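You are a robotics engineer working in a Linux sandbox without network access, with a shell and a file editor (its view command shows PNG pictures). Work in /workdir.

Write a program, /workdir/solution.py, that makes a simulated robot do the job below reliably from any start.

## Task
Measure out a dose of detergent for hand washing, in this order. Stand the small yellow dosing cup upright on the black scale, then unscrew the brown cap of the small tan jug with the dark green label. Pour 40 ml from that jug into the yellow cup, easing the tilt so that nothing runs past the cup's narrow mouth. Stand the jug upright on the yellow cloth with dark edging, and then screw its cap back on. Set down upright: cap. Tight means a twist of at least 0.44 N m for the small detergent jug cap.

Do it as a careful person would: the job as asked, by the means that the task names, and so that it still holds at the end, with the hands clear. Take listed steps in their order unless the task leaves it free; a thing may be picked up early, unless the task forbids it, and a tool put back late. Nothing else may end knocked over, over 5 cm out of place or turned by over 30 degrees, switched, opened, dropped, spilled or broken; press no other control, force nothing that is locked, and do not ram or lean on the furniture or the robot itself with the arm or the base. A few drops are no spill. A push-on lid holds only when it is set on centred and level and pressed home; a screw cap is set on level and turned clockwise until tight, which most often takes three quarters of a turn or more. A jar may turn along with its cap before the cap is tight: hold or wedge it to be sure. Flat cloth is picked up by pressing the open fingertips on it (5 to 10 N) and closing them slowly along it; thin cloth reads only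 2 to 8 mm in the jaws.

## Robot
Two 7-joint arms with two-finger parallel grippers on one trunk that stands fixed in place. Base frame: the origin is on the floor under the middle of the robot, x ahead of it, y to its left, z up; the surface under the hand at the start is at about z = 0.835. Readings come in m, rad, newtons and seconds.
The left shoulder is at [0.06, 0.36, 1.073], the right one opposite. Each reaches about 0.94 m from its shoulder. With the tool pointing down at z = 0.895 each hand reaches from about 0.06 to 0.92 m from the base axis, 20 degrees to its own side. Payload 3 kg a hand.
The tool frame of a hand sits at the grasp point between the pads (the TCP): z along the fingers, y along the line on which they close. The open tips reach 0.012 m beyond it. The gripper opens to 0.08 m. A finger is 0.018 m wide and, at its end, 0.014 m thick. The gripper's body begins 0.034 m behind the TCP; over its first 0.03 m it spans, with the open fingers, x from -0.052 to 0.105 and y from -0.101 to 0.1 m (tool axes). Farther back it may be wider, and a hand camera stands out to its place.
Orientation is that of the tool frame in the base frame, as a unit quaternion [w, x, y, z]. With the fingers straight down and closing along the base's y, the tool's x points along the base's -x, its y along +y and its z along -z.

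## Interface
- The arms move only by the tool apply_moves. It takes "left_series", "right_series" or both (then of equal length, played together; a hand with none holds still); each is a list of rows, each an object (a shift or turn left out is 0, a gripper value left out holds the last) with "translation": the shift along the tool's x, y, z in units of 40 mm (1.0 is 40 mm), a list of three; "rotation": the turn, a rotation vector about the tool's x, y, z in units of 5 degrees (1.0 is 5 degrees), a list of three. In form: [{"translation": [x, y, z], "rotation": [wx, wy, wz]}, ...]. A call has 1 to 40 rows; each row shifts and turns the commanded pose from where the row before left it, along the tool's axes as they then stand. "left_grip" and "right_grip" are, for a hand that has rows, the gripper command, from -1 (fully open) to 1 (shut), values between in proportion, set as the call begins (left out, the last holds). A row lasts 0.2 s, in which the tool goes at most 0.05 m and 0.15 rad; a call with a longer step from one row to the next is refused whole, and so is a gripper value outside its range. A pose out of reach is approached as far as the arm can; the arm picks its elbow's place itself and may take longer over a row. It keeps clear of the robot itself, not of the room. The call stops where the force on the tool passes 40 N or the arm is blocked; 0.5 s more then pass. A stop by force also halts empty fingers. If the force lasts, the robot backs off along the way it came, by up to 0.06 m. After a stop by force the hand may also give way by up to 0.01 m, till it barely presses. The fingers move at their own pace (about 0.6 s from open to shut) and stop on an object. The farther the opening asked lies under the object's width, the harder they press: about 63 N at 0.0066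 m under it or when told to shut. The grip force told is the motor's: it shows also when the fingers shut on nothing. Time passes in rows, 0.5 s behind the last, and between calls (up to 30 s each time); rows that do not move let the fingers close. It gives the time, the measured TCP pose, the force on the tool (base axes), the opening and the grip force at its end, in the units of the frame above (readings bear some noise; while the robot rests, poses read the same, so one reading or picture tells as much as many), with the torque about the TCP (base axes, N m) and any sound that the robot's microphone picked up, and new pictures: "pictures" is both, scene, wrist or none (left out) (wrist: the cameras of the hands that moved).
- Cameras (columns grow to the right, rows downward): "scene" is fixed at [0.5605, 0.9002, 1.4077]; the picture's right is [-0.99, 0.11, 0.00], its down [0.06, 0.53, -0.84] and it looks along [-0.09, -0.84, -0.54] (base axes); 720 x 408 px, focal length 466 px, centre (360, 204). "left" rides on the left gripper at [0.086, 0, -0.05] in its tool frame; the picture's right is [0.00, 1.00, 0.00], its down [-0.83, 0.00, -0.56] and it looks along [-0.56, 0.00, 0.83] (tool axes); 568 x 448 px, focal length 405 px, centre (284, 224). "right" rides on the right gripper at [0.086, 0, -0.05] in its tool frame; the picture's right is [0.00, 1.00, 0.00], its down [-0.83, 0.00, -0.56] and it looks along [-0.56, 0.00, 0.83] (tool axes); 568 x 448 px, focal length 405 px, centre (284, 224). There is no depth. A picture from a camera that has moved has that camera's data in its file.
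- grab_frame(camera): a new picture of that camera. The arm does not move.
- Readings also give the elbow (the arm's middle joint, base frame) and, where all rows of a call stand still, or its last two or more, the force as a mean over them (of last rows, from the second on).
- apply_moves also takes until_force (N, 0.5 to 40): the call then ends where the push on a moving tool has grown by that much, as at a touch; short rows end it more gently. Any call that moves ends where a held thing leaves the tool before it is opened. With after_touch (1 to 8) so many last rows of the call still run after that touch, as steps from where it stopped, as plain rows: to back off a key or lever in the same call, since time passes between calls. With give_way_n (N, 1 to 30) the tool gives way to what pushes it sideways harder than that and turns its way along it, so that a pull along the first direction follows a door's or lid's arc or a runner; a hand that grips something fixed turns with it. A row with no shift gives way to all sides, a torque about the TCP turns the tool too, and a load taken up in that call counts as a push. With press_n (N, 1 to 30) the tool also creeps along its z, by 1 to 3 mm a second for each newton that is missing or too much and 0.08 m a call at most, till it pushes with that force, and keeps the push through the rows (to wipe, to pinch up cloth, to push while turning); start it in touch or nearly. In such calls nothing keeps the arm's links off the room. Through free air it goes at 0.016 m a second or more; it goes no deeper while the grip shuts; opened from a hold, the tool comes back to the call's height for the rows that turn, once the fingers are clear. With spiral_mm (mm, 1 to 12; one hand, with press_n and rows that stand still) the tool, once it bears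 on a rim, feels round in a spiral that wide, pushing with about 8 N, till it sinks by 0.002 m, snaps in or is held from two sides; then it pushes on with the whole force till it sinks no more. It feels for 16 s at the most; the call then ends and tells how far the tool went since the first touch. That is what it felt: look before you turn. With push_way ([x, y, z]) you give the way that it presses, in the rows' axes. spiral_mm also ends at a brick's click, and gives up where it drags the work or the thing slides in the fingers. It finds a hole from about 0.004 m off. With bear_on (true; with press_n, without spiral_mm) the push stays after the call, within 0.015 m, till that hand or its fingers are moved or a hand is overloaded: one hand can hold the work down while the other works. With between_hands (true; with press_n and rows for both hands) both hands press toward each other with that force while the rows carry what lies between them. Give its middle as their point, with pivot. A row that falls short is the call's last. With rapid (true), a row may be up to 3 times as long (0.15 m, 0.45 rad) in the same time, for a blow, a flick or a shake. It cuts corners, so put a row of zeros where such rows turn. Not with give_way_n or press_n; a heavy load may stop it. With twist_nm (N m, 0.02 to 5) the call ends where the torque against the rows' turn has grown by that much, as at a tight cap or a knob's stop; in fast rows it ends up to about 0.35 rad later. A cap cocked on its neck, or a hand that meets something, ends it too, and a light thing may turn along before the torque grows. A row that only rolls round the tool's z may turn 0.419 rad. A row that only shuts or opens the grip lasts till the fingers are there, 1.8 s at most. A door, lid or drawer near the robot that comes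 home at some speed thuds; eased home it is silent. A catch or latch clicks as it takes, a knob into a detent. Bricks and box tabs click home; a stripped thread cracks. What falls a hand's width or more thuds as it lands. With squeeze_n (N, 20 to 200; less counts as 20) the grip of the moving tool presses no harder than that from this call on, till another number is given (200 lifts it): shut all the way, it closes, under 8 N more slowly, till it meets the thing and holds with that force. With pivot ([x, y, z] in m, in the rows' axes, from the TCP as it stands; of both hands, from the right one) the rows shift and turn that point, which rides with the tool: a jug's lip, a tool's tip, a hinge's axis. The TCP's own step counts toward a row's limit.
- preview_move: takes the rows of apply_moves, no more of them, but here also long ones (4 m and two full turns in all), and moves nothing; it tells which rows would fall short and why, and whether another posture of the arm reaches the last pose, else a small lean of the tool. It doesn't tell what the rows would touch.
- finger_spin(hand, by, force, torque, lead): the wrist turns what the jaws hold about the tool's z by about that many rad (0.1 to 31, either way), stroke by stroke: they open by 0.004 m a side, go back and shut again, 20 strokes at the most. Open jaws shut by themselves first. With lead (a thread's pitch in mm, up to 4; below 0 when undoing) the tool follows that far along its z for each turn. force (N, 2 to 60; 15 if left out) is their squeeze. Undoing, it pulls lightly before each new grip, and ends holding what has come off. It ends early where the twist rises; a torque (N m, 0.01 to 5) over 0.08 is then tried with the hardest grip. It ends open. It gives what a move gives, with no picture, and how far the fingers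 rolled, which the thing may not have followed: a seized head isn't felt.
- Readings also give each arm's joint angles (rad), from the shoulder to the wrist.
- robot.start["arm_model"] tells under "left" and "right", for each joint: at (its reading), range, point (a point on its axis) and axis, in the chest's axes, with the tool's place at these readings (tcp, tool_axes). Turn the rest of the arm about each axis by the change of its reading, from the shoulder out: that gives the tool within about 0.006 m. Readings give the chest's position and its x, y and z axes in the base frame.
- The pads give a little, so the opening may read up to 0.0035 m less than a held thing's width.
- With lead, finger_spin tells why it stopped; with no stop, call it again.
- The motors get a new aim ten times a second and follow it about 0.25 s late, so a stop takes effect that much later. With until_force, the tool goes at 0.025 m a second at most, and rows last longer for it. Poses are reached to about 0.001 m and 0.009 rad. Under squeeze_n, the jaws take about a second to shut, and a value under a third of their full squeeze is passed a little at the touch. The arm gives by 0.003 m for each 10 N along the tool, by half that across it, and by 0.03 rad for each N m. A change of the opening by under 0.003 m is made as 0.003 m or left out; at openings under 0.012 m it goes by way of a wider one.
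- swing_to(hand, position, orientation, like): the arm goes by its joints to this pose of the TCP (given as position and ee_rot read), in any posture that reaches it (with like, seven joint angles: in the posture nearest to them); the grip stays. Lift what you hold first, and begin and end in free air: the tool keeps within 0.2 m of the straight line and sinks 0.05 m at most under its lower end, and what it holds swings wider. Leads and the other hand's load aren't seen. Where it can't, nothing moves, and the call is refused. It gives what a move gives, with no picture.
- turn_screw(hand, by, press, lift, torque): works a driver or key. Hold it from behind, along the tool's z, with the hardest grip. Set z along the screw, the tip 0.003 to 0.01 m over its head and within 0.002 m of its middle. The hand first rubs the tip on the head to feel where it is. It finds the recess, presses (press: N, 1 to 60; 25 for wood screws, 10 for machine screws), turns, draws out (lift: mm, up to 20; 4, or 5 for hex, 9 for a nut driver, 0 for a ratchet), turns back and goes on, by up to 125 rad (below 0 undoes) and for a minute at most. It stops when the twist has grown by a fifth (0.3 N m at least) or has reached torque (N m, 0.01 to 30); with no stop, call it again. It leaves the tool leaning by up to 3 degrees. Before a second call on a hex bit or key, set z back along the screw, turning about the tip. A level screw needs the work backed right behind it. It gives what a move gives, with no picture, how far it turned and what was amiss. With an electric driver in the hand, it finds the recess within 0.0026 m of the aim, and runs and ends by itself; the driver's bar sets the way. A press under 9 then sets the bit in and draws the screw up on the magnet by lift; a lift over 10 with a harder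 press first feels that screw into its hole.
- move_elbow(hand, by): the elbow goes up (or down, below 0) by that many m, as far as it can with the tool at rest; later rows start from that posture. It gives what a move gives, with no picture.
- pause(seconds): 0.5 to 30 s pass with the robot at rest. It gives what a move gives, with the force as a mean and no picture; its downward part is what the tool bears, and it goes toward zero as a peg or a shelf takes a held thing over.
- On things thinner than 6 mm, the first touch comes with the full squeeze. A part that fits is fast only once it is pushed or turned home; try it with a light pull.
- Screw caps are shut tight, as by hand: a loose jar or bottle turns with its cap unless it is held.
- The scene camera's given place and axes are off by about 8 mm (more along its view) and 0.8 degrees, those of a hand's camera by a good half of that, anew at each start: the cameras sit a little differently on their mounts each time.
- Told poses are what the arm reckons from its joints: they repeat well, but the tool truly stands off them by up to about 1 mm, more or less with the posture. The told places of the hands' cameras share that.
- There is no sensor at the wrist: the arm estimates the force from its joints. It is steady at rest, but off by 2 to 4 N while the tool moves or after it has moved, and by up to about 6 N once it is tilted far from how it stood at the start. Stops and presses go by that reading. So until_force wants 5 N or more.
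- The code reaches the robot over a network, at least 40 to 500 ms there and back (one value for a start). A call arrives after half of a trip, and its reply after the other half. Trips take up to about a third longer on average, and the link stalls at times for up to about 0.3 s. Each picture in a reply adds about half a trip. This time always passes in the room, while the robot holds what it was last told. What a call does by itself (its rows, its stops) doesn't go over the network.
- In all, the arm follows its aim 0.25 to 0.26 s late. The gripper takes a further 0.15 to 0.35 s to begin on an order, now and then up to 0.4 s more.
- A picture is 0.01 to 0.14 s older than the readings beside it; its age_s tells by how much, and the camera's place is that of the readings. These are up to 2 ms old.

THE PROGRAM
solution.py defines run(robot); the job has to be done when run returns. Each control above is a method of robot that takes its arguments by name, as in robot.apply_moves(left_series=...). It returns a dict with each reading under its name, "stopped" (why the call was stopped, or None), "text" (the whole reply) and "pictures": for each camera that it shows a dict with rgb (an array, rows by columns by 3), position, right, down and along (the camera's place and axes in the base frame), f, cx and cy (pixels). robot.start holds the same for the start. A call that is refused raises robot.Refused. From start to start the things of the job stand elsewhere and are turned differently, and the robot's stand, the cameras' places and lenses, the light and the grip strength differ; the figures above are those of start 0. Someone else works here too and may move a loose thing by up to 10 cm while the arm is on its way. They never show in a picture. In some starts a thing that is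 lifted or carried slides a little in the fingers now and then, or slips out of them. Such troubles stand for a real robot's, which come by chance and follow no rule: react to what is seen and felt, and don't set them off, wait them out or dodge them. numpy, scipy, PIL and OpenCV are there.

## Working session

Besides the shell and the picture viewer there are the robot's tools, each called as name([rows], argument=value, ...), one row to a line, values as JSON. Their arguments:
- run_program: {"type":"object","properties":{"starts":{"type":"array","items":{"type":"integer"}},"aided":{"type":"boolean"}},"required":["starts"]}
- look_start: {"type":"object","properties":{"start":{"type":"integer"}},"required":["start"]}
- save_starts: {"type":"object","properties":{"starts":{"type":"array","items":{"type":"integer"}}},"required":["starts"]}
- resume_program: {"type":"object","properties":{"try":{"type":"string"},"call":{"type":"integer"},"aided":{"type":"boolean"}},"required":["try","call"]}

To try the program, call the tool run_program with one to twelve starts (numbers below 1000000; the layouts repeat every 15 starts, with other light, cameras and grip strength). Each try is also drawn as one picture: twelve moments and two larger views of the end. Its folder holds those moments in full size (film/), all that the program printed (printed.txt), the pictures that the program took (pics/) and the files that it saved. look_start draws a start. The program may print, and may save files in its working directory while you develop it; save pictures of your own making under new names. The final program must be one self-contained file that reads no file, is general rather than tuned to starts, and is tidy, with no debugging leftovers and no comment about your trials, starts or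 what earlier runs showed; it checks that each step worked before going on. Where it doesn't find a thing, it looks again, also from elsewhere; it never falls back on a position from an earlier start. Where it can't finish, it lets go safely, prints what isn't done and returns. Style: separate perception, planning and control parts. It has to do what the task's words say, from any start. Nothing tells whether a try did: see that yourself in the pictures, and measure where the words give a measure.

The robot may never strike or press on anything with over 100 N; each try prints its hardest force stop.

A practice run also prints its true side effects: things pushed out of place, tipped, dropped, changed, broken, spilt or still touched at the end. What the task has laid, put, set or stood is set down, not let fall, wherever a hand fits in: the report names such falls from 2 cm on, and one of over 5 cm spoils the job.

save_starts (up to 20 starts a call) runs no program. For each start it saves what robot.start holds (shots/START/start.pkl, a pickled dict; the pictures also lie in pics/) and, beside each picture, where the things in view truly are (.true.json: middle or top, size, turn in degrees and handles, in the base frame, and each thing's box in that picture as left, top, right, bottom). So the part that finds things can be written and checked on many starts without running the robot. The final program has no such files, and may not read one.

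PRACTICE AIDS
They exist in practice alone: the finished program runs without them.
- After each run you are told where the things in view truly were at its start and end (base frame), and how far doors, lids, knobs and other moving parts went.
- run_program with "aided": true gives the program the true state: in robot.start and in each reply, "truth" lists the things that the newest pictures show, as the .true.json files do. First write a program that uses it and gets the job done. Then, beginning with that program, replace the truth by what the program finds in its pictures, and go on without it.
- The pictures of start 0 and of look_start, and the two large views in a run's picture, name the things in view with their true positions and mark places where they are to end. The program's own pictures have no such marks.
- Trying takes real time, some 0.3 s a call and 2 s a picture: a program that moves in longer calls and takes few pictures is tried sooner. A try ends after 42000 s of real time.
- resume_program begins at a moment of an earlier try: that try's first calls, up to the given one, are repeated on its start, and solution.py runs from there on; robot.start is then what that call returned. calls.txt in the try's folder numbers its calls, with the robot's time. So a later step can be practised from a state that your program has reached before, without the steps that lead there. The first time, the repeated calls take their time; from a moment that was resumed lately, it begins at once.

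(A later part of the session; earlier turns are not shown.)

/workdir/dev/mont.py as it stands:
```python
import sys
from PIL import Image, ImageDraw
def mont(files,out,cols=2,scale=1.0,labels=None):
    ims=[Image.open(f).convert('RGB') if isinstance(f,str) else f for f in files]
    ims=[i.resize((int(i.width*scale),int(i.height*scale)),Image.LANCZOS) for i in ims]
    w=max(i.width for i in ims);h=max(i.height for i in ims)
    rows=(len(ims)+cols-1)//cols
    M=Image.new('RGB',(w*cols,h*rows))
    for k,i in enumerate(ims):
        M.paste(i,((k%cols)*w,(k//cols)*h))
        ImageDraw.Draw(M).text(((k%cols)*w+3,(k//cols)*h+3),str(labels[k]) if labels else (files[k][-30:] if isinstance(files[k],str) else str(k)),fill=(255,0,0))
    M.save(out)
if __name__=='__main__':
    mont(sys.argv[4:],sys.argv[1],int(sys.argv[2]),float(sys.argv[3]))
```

View /workdir/view/a.png

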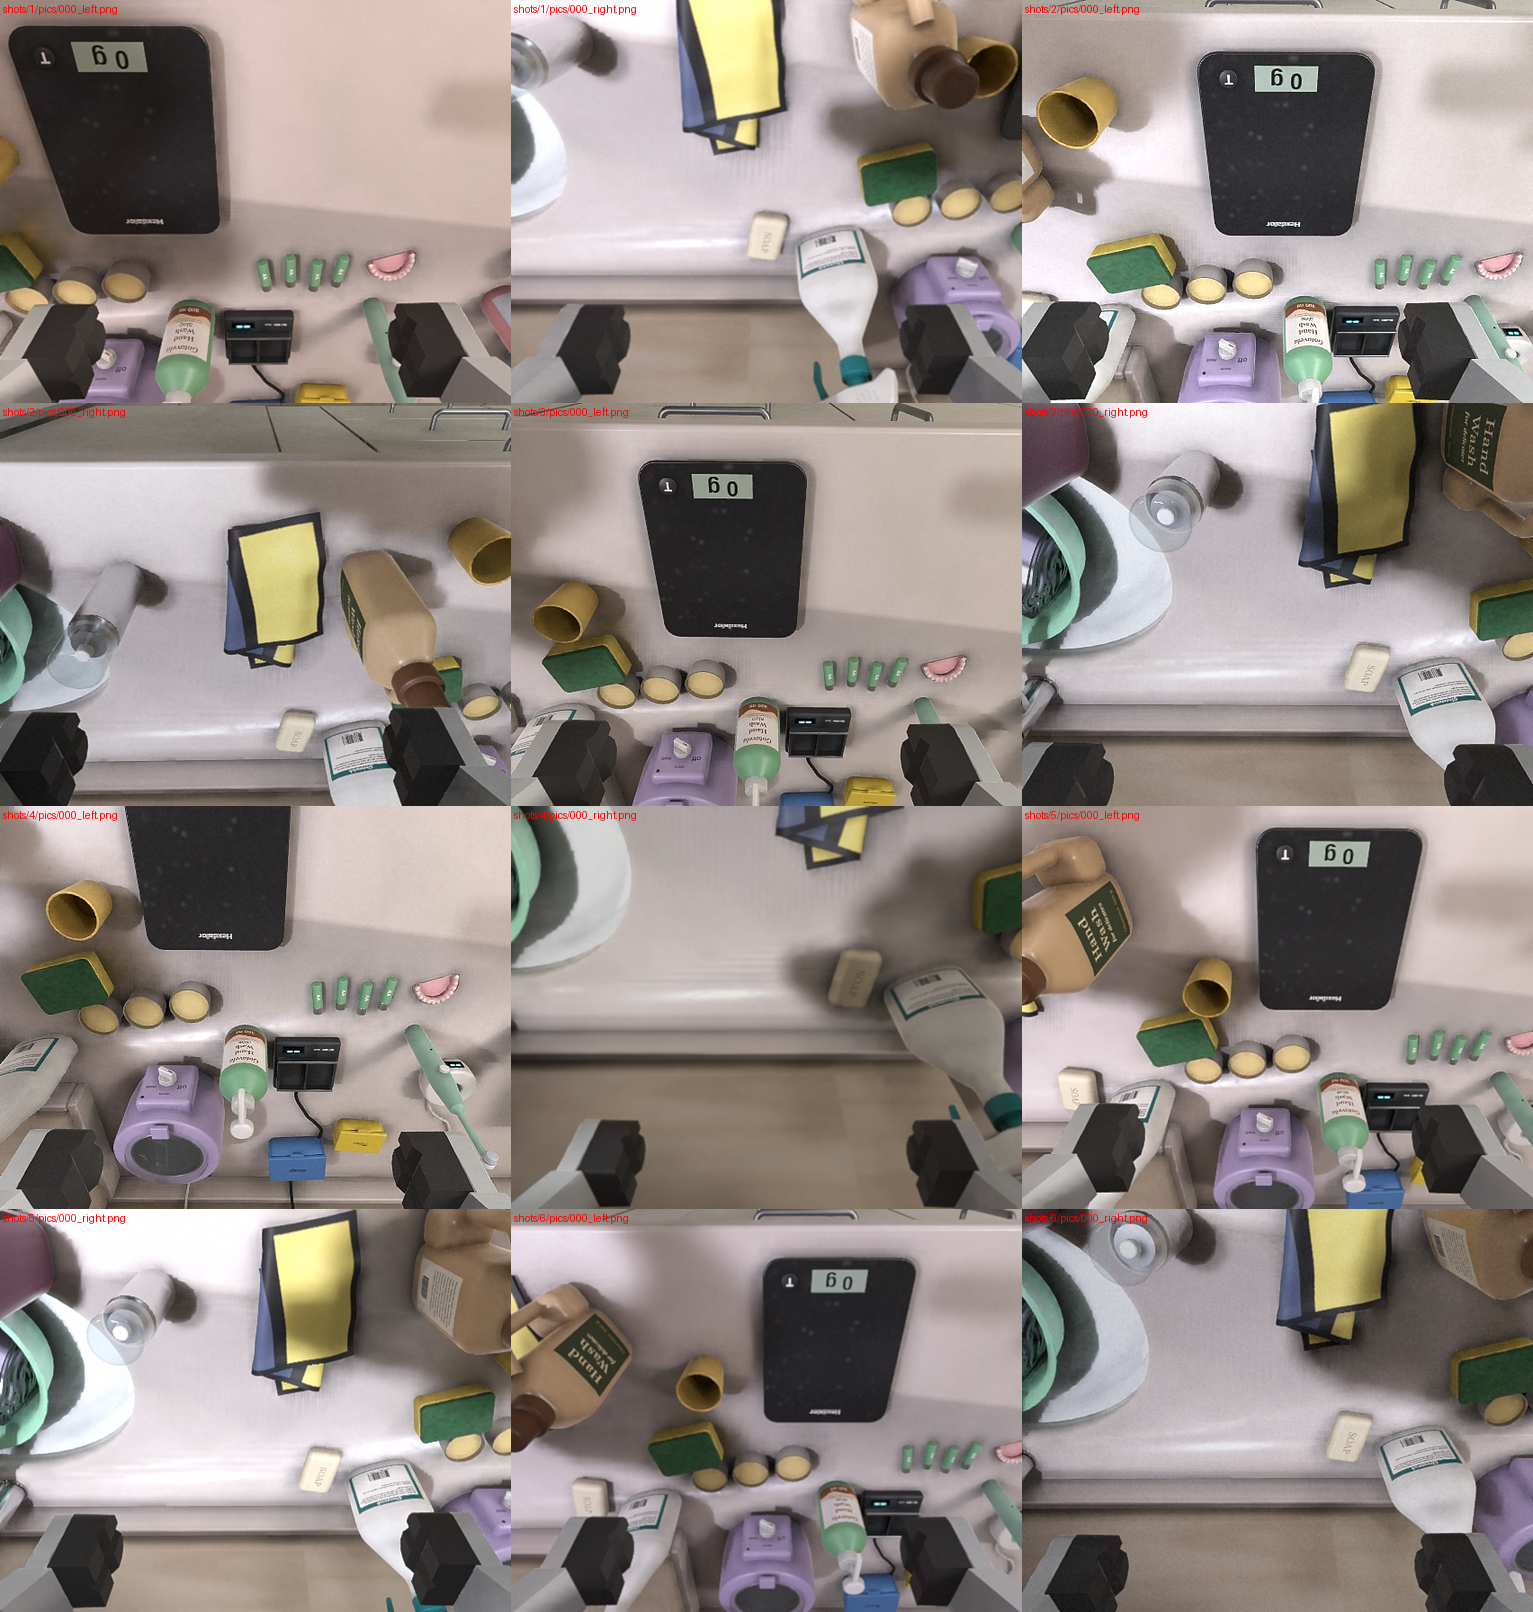

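look_start(start=7)

```text
t: 0.0
left_position: [0.4057, 0.4976, 1.1354]
left_ee_rot: [0.0, -0.001, 1.0, 0.0]
left_contact_force: [0.0, 0.0, 0.0]
left_torque: [0.0, 0.0, 0.0]
left_finger_gap: 0.0801
left_gripper_force: 0.1
left_joint angles: [-0.344, -0.588, -0.03, 2.471, -0.017, 1.258, -0.361]
left_elbow: [-0.042, 0.3259, 1.3818]
right_position: [0.3334, 0.0392, 1.1373]
right_ee_rot: [0.0, 0.0, 1.0, 0.0]
right_contact_force: [0.0, 0.0, 0.0]
right_torque: [0.0, 0.0, 0.0]
right_finger_gap: 0.0801
right_gripper_force: 0.2
right_joint angles: [0.824, -0.237, 0.134, 2.157, 0.033, 1.218, 0.942]
right_elbow: [0.0561, -0.3479, 1.399]
chest position: [0.0002, 0.0001, 1.0731]
chest axes: [[1.0, 0.0, 0.0], [0.0, 1.0, 0.0], [0.0, 0.0, 1.0]]
pictures: runs/002_start7/pics/000_scene.png, runs/002_start7/pics/000_right.png, runs/002_start7/pics/000_left.png
```

```bash
cd /workdir; cat > dev/lib0.py <<'E'
import numpy as np, pickle, json
from scipy.spatial.transform import Rotation as Rot
def unit(v):
    v=np.asarray(v,float); return v/np.linalg.norm(v)
def qmat(q): return Rot.from_quat([q[1],q[2],q[3],q[0]]).as_matrix()
def matq(R):
    q=Rot.from_matrix(R).as_quat(); return [float(q[3]),float(q[0]),float(q[1]),float(q[2])]
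def rotv(v): return Rot.from_rotvec(v).as_matrix()
def rz(d): return rotv([0,0,np.radians(d)])
def ry(d): return rotv([0,np.radians(d),0])
def rx(d): return rotv([np.radians(d),0,0])
DOWN=np.diag([-1.,1,-1])
def tool(az,dip=90): return rz(az)@ry(dip-90)@DOWN
class Bot:
    def __init__(s,robot):
        s.r=robot; s.last=dict(robot.start); s.log=[]; s.n=0
    def pose(s,h): return np.array(s.last[h+'_position']),qmat(s.last[h+'_ee_rot'])
    def take(s,r,tag=''):
        s.last.update({k:v for k,v in r.items() if k!='pictures'})
        pics=r.get('pictures') or {}
        if pics:
            s.log.append(dict(tag=tag,state={k:v for k,v in s.last.items()},pictures=pics))
        return r
    def rows(s,h,p,R,v=0.035,w=0.11,start=None):
        p0,R0=start or s.pose(h)
        rv=Rot.from_matrix(R0.T@R).as_rotvec()
        n=max(1,int(np.ceil(max(np.linalg.norm(p-p0)/v,np.linalg.norm(rv)/w))))
        out=[];Rk=R0
        for k in range(n):
            out.append(dict(translation=(Rk.T@(p-p0)/n/0.04).tolist(),rotation=(np.degrees(rv)/n/5).tolist()))
            Rk=Rk@rotv(rv/n)
        return out
    def go(s,h,p,R,v=0.035,w=0.11,tag='',**kw):
        p=np.asarray(p,float)
        rows=s.rows(h,p,R,v,w)
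        while rows:
            a,rows=rows[:40],rows[40:]
            k=dict(kw)
            if rows: k.pop('pictures',None)
            r=s.take(s.r.apply_moves(**{h+'_series':a},**k),tag)
            if r['stopped']: print('STOP',r['stopped']); break
        q,Q=s.pose(h)
        print(tag,h,'t',r['t'],'err',np.round((q-p)*1000,1),np.round(np.degrees(Rot.from_matrix(Q@R.T).as_rotvec()),2),'F',r[h+'_contact_force'],'T',r[h+'_torque'],'gap',r[h+'_finger_gap'],'q',r[h+'_joint angles'])
        return r
    def grip(s,h,g,n=1,**kw):
        r=s.take(s.r.apply_moves(**{h+'_series':[{}]*n,h+'_grip':g},**kw),'grip')
        print('grip',h,g,r['t'],r[h+'_finger_gap'],r[h+'_gripper_force'],r[h+'_contact_force'],r['stopped'])
        return r
    def look(s,h,target,az,dip,dist,tag=''):
        R=tool(az,dip)
        along=R@np.array([-0.5624,0,0.8269])
        cam=np.asarray(target)-along*dist
        return s.go(h,cam-R@np.array([0.086,0,-0.05]),R,pictures='wrist',tag=tag)
    def truth(s,name):
        for t in s.last['truth']['things'] if isinstance(s.last['truth'],dict) else s.last['truth']:
            if t['name']==name: return t
    def save(s): pickle.dump(s.log,open('log.pkl','wb'))
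E
cat > dev/e1.py <<'E'
def run(robot):
    b=Bot(robot)
    print(type(robot.start['truth']), [m for m in dir(robot) if not m.startswith('_')])
    jug=np.array(b.truth('small detergent jug')['centre']); cup=np.array(b.truth('dosing cap')['centre'])
    sc=np.array(b.truth('powder scale')['centre'])
    try:
        r=robot.grab_frame(camera='left'); print(r.keys(), r['text'])
        r=b.look('left',sc,0,115,0.30,'scale'); print(r['text'])
        r=robot.preview_move(left_series=[dict(translation=[-20,0,0])]); print(r)
        b.look('left',cup,0,115,0.22,'cup')
        b.go('left',[0.45,0.45,1.15],tool(0))
        b.go('left',[0.45,0.45,1.1],tool(-82,80))
        b.look('left',jug+[0,0,0.02],-82,60,0.30,'jugside')
        b.go('left',[0.45,0.5,1.2],tool(0))
        b.look('right',jug+[0,0,0.08],9,124,0.26,'jugtop')
        b.go('right',[0.45,0.0,1.15],tool(0))
        b.look('right',jug+[0,0,0.02],60,80,0.30,'jugside2')
        b.look('right',jug+[0,0,0.02],99,60,0.30,'jugside3')
        b.go('right',[0.45,0.0,1.15],tool(0))
        b.look('right',np.array(b.truth('microfibre cloth')['centre']),0,110,0.3,'cloth')
    finally: b.save()
E
cat dev/lib0.py dev/e1.py > solution.py
```

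```text
(no output)
```

run_program(starts=[2], aided=true)

```text
start 2: the program ran to its end; ended at 31 s after 14 calls; force stops 0; side effects: none; picture: runs/003_start2/film.png
truly, at the start (base frame, m): dosing cap middle [0.422, 0.302, 0.864], turned -6.0 degrees; powder scale pan top [0.498, 0.5, 0.853], turned -90.0 degrees; small detergent jug middle [0.492, 0.195, 0.923], turned 9.0 degrees; microfibre cloth middle [0.501, 0.08, 0.844], its own corners [[0.449, 0.029, 0.838], [0.615, 0.056, 0.841], [0.555, 0.151, 0.839], [0.391, 0.13, 0.838]], 45% lying open; small detergent jug cap middle [0.474, 0.192, 1.019], turned 9.0 degrees; spray can cap middle [0.472, -0.092, 0.968], turned 70.0 degrees; face mist nozzle middle [0.472, -0.092, 0.964], slid to -0.0 (shut 0.0, open 0.004); powder scale tare button middle [0.394, 0.445, 0.854], slid to -0.0 (shut 0.0, open 0.002); powder scale middle [0.48, 0.5, 0.844], turned -90.0 degrees; spray can middle [0.472, -0.092, 0.895], turned 70.0 degrees; detergent jug cap middle [0.427, -0.262, 1.076], turned -97.0 degrees; hand wash bottle pump middle [0.74, 0.535, 0.996], slid to -0.0 (shut 0.0, open 0.013); wax tin middle [0.67, 0.46, 0.848], turned -90.0 degrees; wax tin middle [0.682, 0.395, 0.848], turned -90.0 degrees; sponge middle [0.64, 0.3, 0.851]
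truly, at the end (base frame, m): dosing cap middle [0.422, 0.302, 0.864], turned -6.0 degrees; powder scale pan top [0.498, 0.5, 0.853], turned -90.0 degrees; small detergent jug middle [0.492, 0.195, 0.923], turned 9.0 degrees; microfibre cloth middle [0.501, 0.08, 0.844], its own corners [[0.449, 0.029, 0.838], [0.615, 0.056, 0.841], [0.555, 0.151, 0.839], [0.391, 0.13, 0.838]], 45% lying open; small detergent jug cap middle [0.474, 0.192, 1.019], turned 9.0 degrees; spray can cap middle [0.472, -0.092, 0.968], turned 70.0 degrees; face mist nozzle middle [0.472, -0.092, 0.964], slid to -0.0 (shut 0.0, open 0.004); spray can middle [0.472, -0.092, 0.895], turned 70.0 degrees; sponge middle [0.64, 0.3, 0.851]; soap bar middle [0.75, 0.125, 0.848], turned -10.0 degrees; spray bottle middle [0.77, 0.22, 0.97], turned 110.0 degrees; detergent jug cap middle [0.427, -0.262, 1.076], turned -97.0 degrees; powder scale middle [0.48, 0.5, 0.844], turned -90.0 degrees; powder scale tare button middle [0.394, 0.445, 0.854], slid to -0.0 (shut 0.0, open 0.002); hand wash bottle pump middle [0.74, 0.535, 0.996], slid to -0.0 (shut 0.0, open 0.013); wax tin middle [0.694, 0.33, 0.848], turned -90.0 degrees
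truly, parts that move: face mist nozzle slides from 0 (shut) to 4 (open) mm: -0 at the start, -0 to -0 on the way, -0 at the end; powder scale tare button slides from 0 (shut) to 2 (open) mm: -0 at the start, -0 to -0 on the way, -0 at the end; hand wash bottle pump slides from 0 (shut) to 13 (open) mm: -0 at the start, -0 to -0 on the way, -0 at the end; electric toothbrush head turns from -40 (shut) to 40 (open) degrees: -40 at the start, -40 to -40 on the way, -40 at the end
', 'centre': [0.682, 0.395, 0.848], 'size': [0.056, 0.056, 0.026], 'yaw': -90.0, 'tilt': 0, 'foot_top_z': [0.835, 0.861]}, {'name': 'hand wash bottle', 'centre': [0.75, 0.535, 0.902], 'size': [0.066, 0.066, 0.134], 'yaw': -90.0, 'tilt': 0, 'foot_top_z': [0.835, 0.969]}, {'name': 'penlight battery', 'centre': [0.668, 0.637, 0.842], 'size': [0.049, 0.014, 0.014], 'yaw': 9.0, 'tilt': 9, 'foot_top_z': [0.834, 0.85]}, {'name': 'sponge', 'centre': [0.64, 0.3, 0.851], 'corners': [[0.681, 0.264, 0.838], [0.657, 0.351, 0.838], [0.6, 0.335, 0.838], [0.623, 0.249, 0.864]], 'top_z': 0.867}, {'name': 'spray can', 'centre': [0.472, -0.092, 0.895], 'size': [0.049, 0.049, 0.119], 'yaw': 70.0, 'tilt': 0, 'foot_top_z': [0.835, 0.954]}], 'pictures': {}}
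cup left t 4.3 err [0.2 0.  0.7] [ 0.04  0.07 -0.36] F [-0.7, 2.3, 1.8] T [-0.36, -0.01, 0.11] gap 0.08 q [-0.082, -0.127, 0.204, 2.361, 0.075, 1.342, 0.077]
 left t 6.8 err [-1.8  1.  -0.5] [-0.11 -0.23  0.34] F [-1.1, 0.2, 1.2] T [0.07, 0.04, 0.1] gap 0.08 q [-0.208, -0.506, -0.019, 2.374, -0.007, 1.271, -0.218]
 left t 10.3 err [ 0.7 -0.1 -0.3] [ 0.01 -0.06 -0.34] F [-0.2, 0.9, 0.2] T [-0.13, -0.09, 0.0] gap 0.08 q [0.08, -0.487, -0.34, 2.463, 0.017, 1.157, -1.667]
jugside left t 11.8 err [-0.3 -0.3  1.1] [-0.07  0.08  0.45] F [-0.5, 0.5, 0.4] T [0.16, 0.27, -0.08] gap 0.08 q [0.239, -0.45, -0.419, 2.536, 0.398, 1.056, -1.77]
 left t 15.4 err [ 0.9  1.2 -0.9] [-0.23 -0.11  0.  ] F [-0.3, -0.1, 0.2] T [0.05, 0.05, 0.0] gap 0.08 q [-0.251, -0.457, -0.079, 2.204, -0.031, 1.393, -0.316]
jugtop right t 17.7 err [-56.  -41.8  -4.3] [ 0.91 -9.54 -2.19] F [1.2, -1.0, 1.7] T [0.25, 0.07, -0.07] gap 0.08 q [0.757, 0.836, 0.108, 0.531, 0.225, 2.096, 0.81]
 right t 19.9 err [-1.4  0.1  0.3] [ 0.    0.34 -0.11] F [0.8, 0.6, 0.1] T [-0.01, 0.19, 0.09] gap 0.08 q [0.721, -0.098, 0.023, 1.977, 0.005, 1.265, 0.745]
jugside2 right t 22.7 err [0.6 0.7 0.4] [-0.12 -0.13 -0.14] F [0.1, 0.8, 0.8] T [-0.05, 0.05, 0.03] gap 0.08 q [0.789, -0.002, 0.087, 1.979, 0.031, 0.991, -0.183]
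jugside3 right t 24.9 err [-0.4 -0.1  1.1] [ 0.18 -0.29 -0.02] F [0.6, 1.8, 2.0] T [-0.28, 0.01, 0.1] gap 0.08 q [0.641, 0.058, -0.042, 2.073, 0.635, 0.871, -1.513]
 right t 29.1 err [ 0.6 -0.4 -0.5] [-0.23  0.23 -0.11] F [1.2, -0.1, 0.4] T [0.13, 0.15, 0.02] gap 0.08 q [0.609, -0.093, 0.131, 1.97, 0.01, 1.269, 0.738]
cloth right t 30.8 err [ 0.3  0.9 -0.3] [0.13 0.15 0.09] F [0.9, -1.0, 1.4] T [0.15, -0.02, 0.01] gap 0.08 q [0.6, 0.387, 0.148, 1.55, 0.18, 1.471, 0.7]
```

```bash
cd /workdir; ls runs/003_start2 runs/003_start2/pics; cut -c1-400 runs/003_start2/printed.txt | head -40; cat runs/003_start2/calls.txt | cut -c1-200; python3 dev/mont.py view/a.png 3 1 runs/003_start2/pics/*.png
```

```text
runs/003_start2:
calls.txt
film
film.png
log.pkl
pics
printed.txt
solution.py

runs/003_start2/pics:
000_left.json
000_left.png
000_right.json
000_right.png
000_scene.json
000_scene.png
001_left.json
001_left.png
002_left.json
002_left.png
004_left.json
004_left.png
008_left.json
008_left.png
011_right.json
011_right.png
014_right.json
014_right.png
016_right.json
016_right.png
019_right.json
019_right.png
<class 'list'> ['Refused', 'start']
dict_keys(['stopped', 'text', 'taken', 'truth', 'pictures']) taken
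scale left t 1.9 err [-0.1 -0.2  0.1] [0.14 0.07 0.09] F [-0.3, 1.1, 1.7] T [-0.13, -0.16, 0.02] gap 0.08 q [-0.279, -0.016, 0.014, 2.079, -0.112, 1.504, -0.23]
t: 1.9
left_position: [0.4886, 0.4998, 1.0586]
left_ee_rot: [-0.217, -0.001, 0.976, 0.001]
left_contact_force: [-0.3, 1.1, 1.7]
left_torque: [-0.13, -0.16, 0.02]
left_finger_gap: 0.08
left_gripper_force: 0.0
left_joint angles: [-0.279, -0.016, 0.014, 2.079, -0.112, 1.504, -0.23]
left_elbow: [0.1348, 0.3799, 1.3901]
right_position: [0.3311, 0.0526, 1.161]
right_ee_rot: [0.0, 0.0, 1.0, 0.0]
right_contact_force: [-0.4, -0.4, 1.1]
right_torque: [0.14, 0.09, 0.03]
right_finger_gap: 0.08
right_gripper_force: 0.1
right_joint angles: [0.859, -0.213, 0.119, 2.073, 0.026, 1.279, 0.969]
right_elbow: [0.0609, -0.344, 1.3989]
left joints allow a turn about the tool's z of: [3.316, -2.269]
chest position: [-0.0004, -0.0002, 1.0729]
chest axes: [[1.0, -0.0001, 0.0004], [0.0001, 1.0, 0.0002], [-0.0004, -0.0002, 1.0]]
{'stopped': None, 'text': 'left hand would fall short: row 1 (row 1: the arm is stretched; short by 0.507 m and 0.0 rad; no clear posture reaches the last pose from here)', 'left hand would fall short': 'row 1 (row 1: the arm is stretched; short by 0.507 m and 0.0 rad; no clear posture reaches the last pose from here)', 'truth': [{'name': 'dosing cap', 'centre': [0.422, 0.302, 0.864], 'size': [0.0
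cup left t 4.3 err [0.2 0.  0.7] [ 0.04  0.07 -0.36] F [-0.7, 2.3, 1.8] T [-0.36, -0.01, 0.11] gap 0.08 q [-0.082, -0.127, 0.204, 2.361, 0.075, 1.342, 0.077]
 left t 6.8 err [-1.8  1.  -0.5] [-0.11 -0.23  0.34] F [-1.1, 0.2, 1.2] T [0.07, 0.04, 0.1] gap 0.08 q [-0.208, -0.506, -0.019, 2.374, -0.007, 1.271, -0.218]
 left t 10.3 err [ 0.7 -0.1 -0.3] [ 0.01 -0.06 -0.34] F [-0.2, 0.9, 0.2] T [-0.13, -0.09, 0.0] gap 0.08 q [0.08, -0.487, -0.34, 2.463, 0.017, 1.157, -1.667]
jugside left t 11.8 err [-0.3 -0.3  1.1] [-0.07  0.08  0.45] F [-0.5, 0.5, 0.4] T [0.16, 0.27, -0.08] gap 0.08 q [0.239, -0.45, -0.419, 2.536, 0.398, 1.056, -1.77]
 left t 15.4 err [ 0.9  1.2 -0.9] [-0.23 -0.11  0.  ] F [-0.3, -0.1, 0.2] T [0.05, 0.05, 0.0] gap 0.08 q [-0.251, -0.457, -0.079, 2.204, -0.031, 1.393, -0.316]
jugtop right t 17.7 err [-56.  -41.8  -4.3] [ 0.91 -9.54 -2.19] F [1.2, -1.0, 1.7] T [0.25, 0.07, -0.07] gap 0.08 q [0.757, 0.836, 0.108, 0.531, 0.225, 2.096, 0.81]
 right t 19.9 err [-1.4  0.1  0.3] [ 0.    0.34 -0.11] F [0.8, 0.6, 0.1] T [-0.01, 0.19, 0.09] gap 0.08 q [0.721, -0.098, 0.023, 1.977, 0.005, 1.265, 0.745]
jugside2 right t 22.7 err [0.6 0.7 0.4] [-0.12 -0.13 -0.14] F [0.1, 0.8, 0.8] T [-0.05, 0.05, 0.03] gap 0.08 q [0.789, -0.002, 0.087, 1.979, 0.031, 0.991, -0.183]
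jugside3 right t 24.9 err [-0.4 -0.1  1.1] [ 0.18 -0.29 -0.02] F [0.6, 1.8, 2.0] T [-0.28, 0.01, 0.1] gap 0.08 q [0.641, 0.058, -0.042, 2.073, 0.635, 0.871, -1.513]
 right t 29.1 err [ 0.6 -0.4 -0.5] [-0.23  0.23 -0.11] F [1.2, -0.1, 0.4] T [0.13, 0.15, 0.02] gap 0.08 q [0.609, -0.093, 0.131, 1.97, 0.01, 1.269, 0.738]
cloth right t 30.8 err [ 0.3  0.9 -0.3] [0.13 0.15 0.09] F [0.9, -1.0, 1.4] T [0.15, -0.02, 0.01] gap 0.08 q [0.6, 0.387, 0.148, 1.55, 0.18, 1.471, 0.7]
1 0.1 s grab_frame
2 1.9 s apply_moves
3 2.2 s preview_move
4 4.3 s apply_moves
5 6.8 s apply_moves
6 10.3 s apply_moves
7 11.8 s apply_moves
8 15.4 s apply_moves
9 17.7 s apply_moves
10 19.9 s apply_moves
11 22.7 s apply_moves
12 24.9 s apply_moves
13 29.1 s apply_moves
14 30.8 s apply_moves
```

View /workdir/view/a.png

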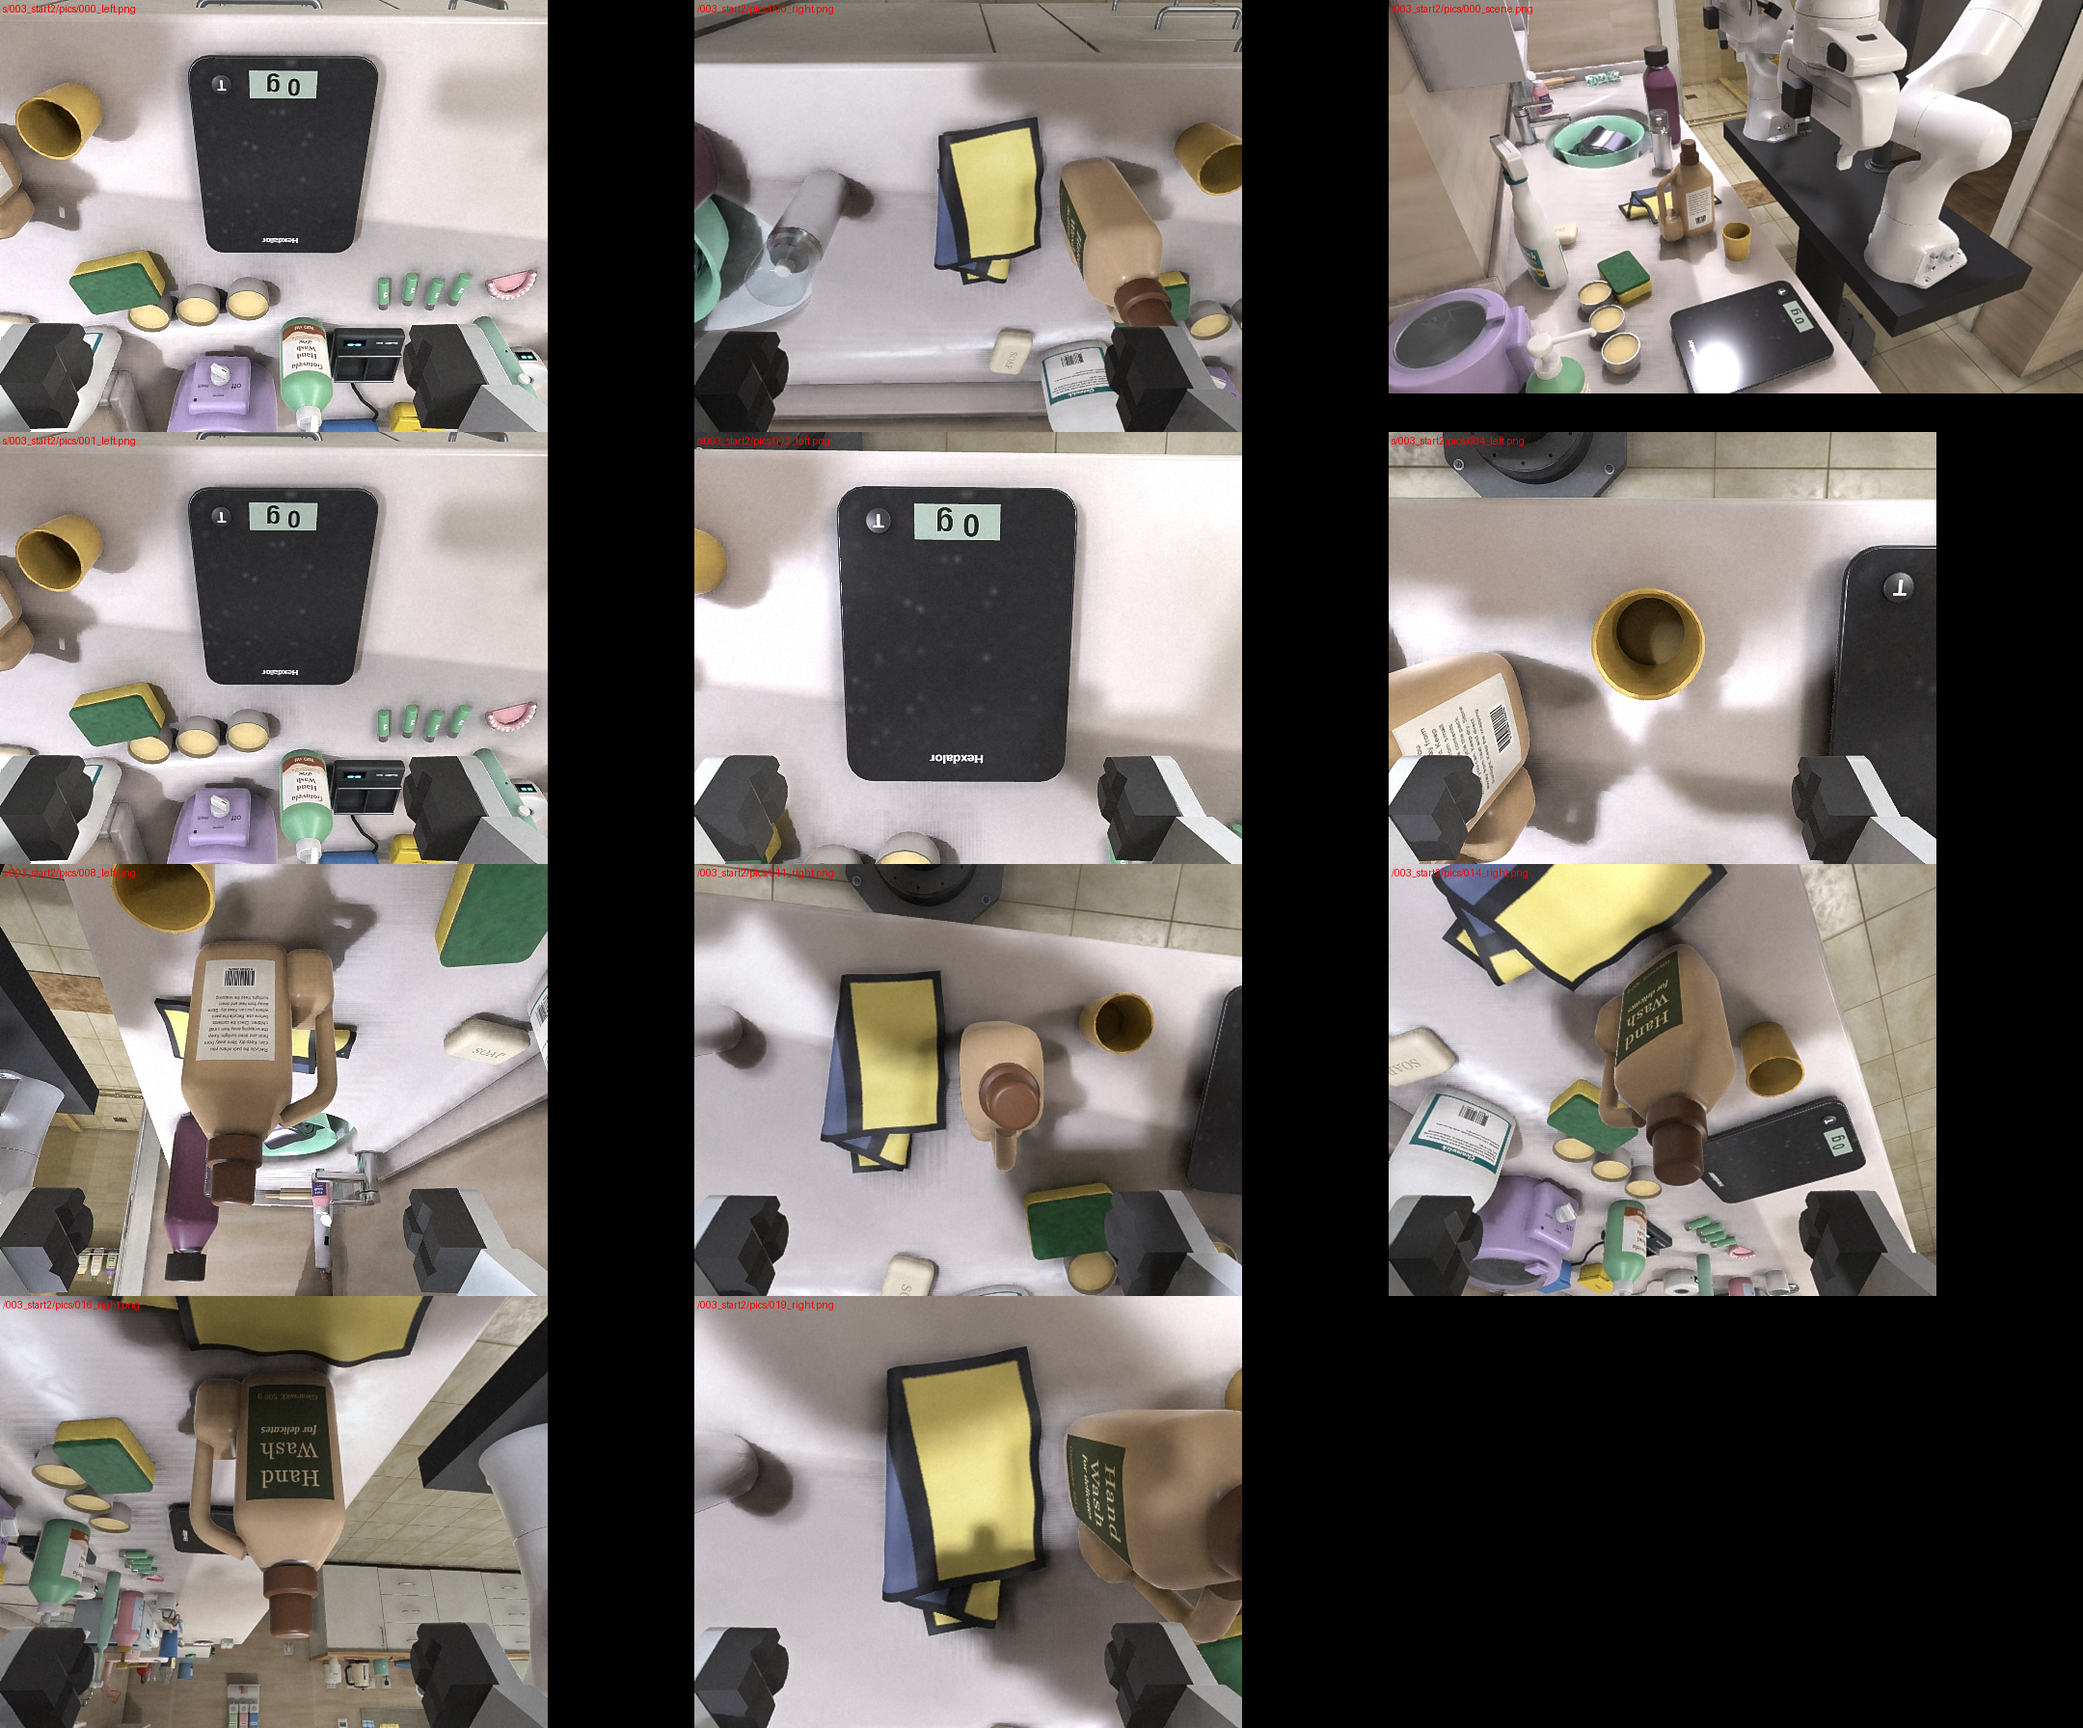

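```bash
cd /workdir; cat > dev/viz.py <<'E'
import numpy as np, cv2, pickle, json
def load(png):
    c=json.load(open(png[:-4]+'.json')); c={k:np.array(v) if isinstance(v,list) else v for k,v in c.items()}
    c['rgb']=cv2.imread(png)[...,::-1].copy(); return c
def proj(c,P):
    d=np.asarray(P)-c['position']; z=d@c['along']
    return np.stack([c['cx']+c['f']*(d@c['right'])/z-0.5,c['cy']+c['f']*(d@c['down'])/z-0.5],-1)
def ortho(c,o,u,v,ur,vr,s=3000,grid=0.01):
    a=np.arange(ur[0],ur[1],1/s);b=np.arange(vr[1],vr[0],-1/s)
    P=np.asarray(o)+a[None,:,None]*np.asarray(u)+b[:,None,None]*np.asarray(v)
    m=proj(c,P).astype(np.float32)
    im=cv2.remap(c['rgb'],m[...,0],m[...,1],cv2.INTER_CUBIC)
    if grid:
        ov=im.copy()
        for k in range(int(np.ceil(ur[0]/grid)),int(ur[1]/grid)+1):
            x=int(round((k*grid-ur[0])*s)); cv2.line(ov,(x,0),(x,im.shape[0]),(0,255,255) if k%5 else (255,0,0),1); cv2.putText(im,str(int(round(k*grid*100))),(x+1,10),0,0.35,(255,0,0))
        for k in range(int(np.ceil(vr[0]/grid)),int(vr[1]/grid)+1):
            y=int(round((vr[1]-k*grid)*s)); cv2.line(ov,(0,y),(im.shape[1],y),(0,255,255) if k%5 else (255,0,0),1); cv2.putText(im,str(int(round(k*grid*100))),(0,y-1),0,0.35,(255,0,0))
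        im=cv2.addWeighted(im,0.75,ov,0.25,0)
    return im
def save(n,im): cv2.imwrite(n,np.ascontiguousarray(im[...,::-1]))
E
cd dev; python3 -c "
from viz import *
u=np.array([np.cos(np.radians(9)),np.sin(np.radians(9)),0]);o=[0.474,0.192,0.835]
a=ortho(load('../runs/003_start2/pics/008_left.png'),o,u,[0,0,1],(-0.06,0.09),(-0.02,0.22))
b=ortho(load('../runs/003_start2/pics/016_right.png'),o,u,[0,0,1],(-0.06,0.09),(-0.02,0.22))
c=ortho(load('../runs/003_start2/pics/011_right.png'),np.array(o)+[0,0,0.125],[u[1],-u[0],0],u,(-0.06,0.06),(-0.1,0.14))
save('../view/a.png',np.hstack([a,b,c[:a.shape[0]]]))
"
```

```text
(no output)
```

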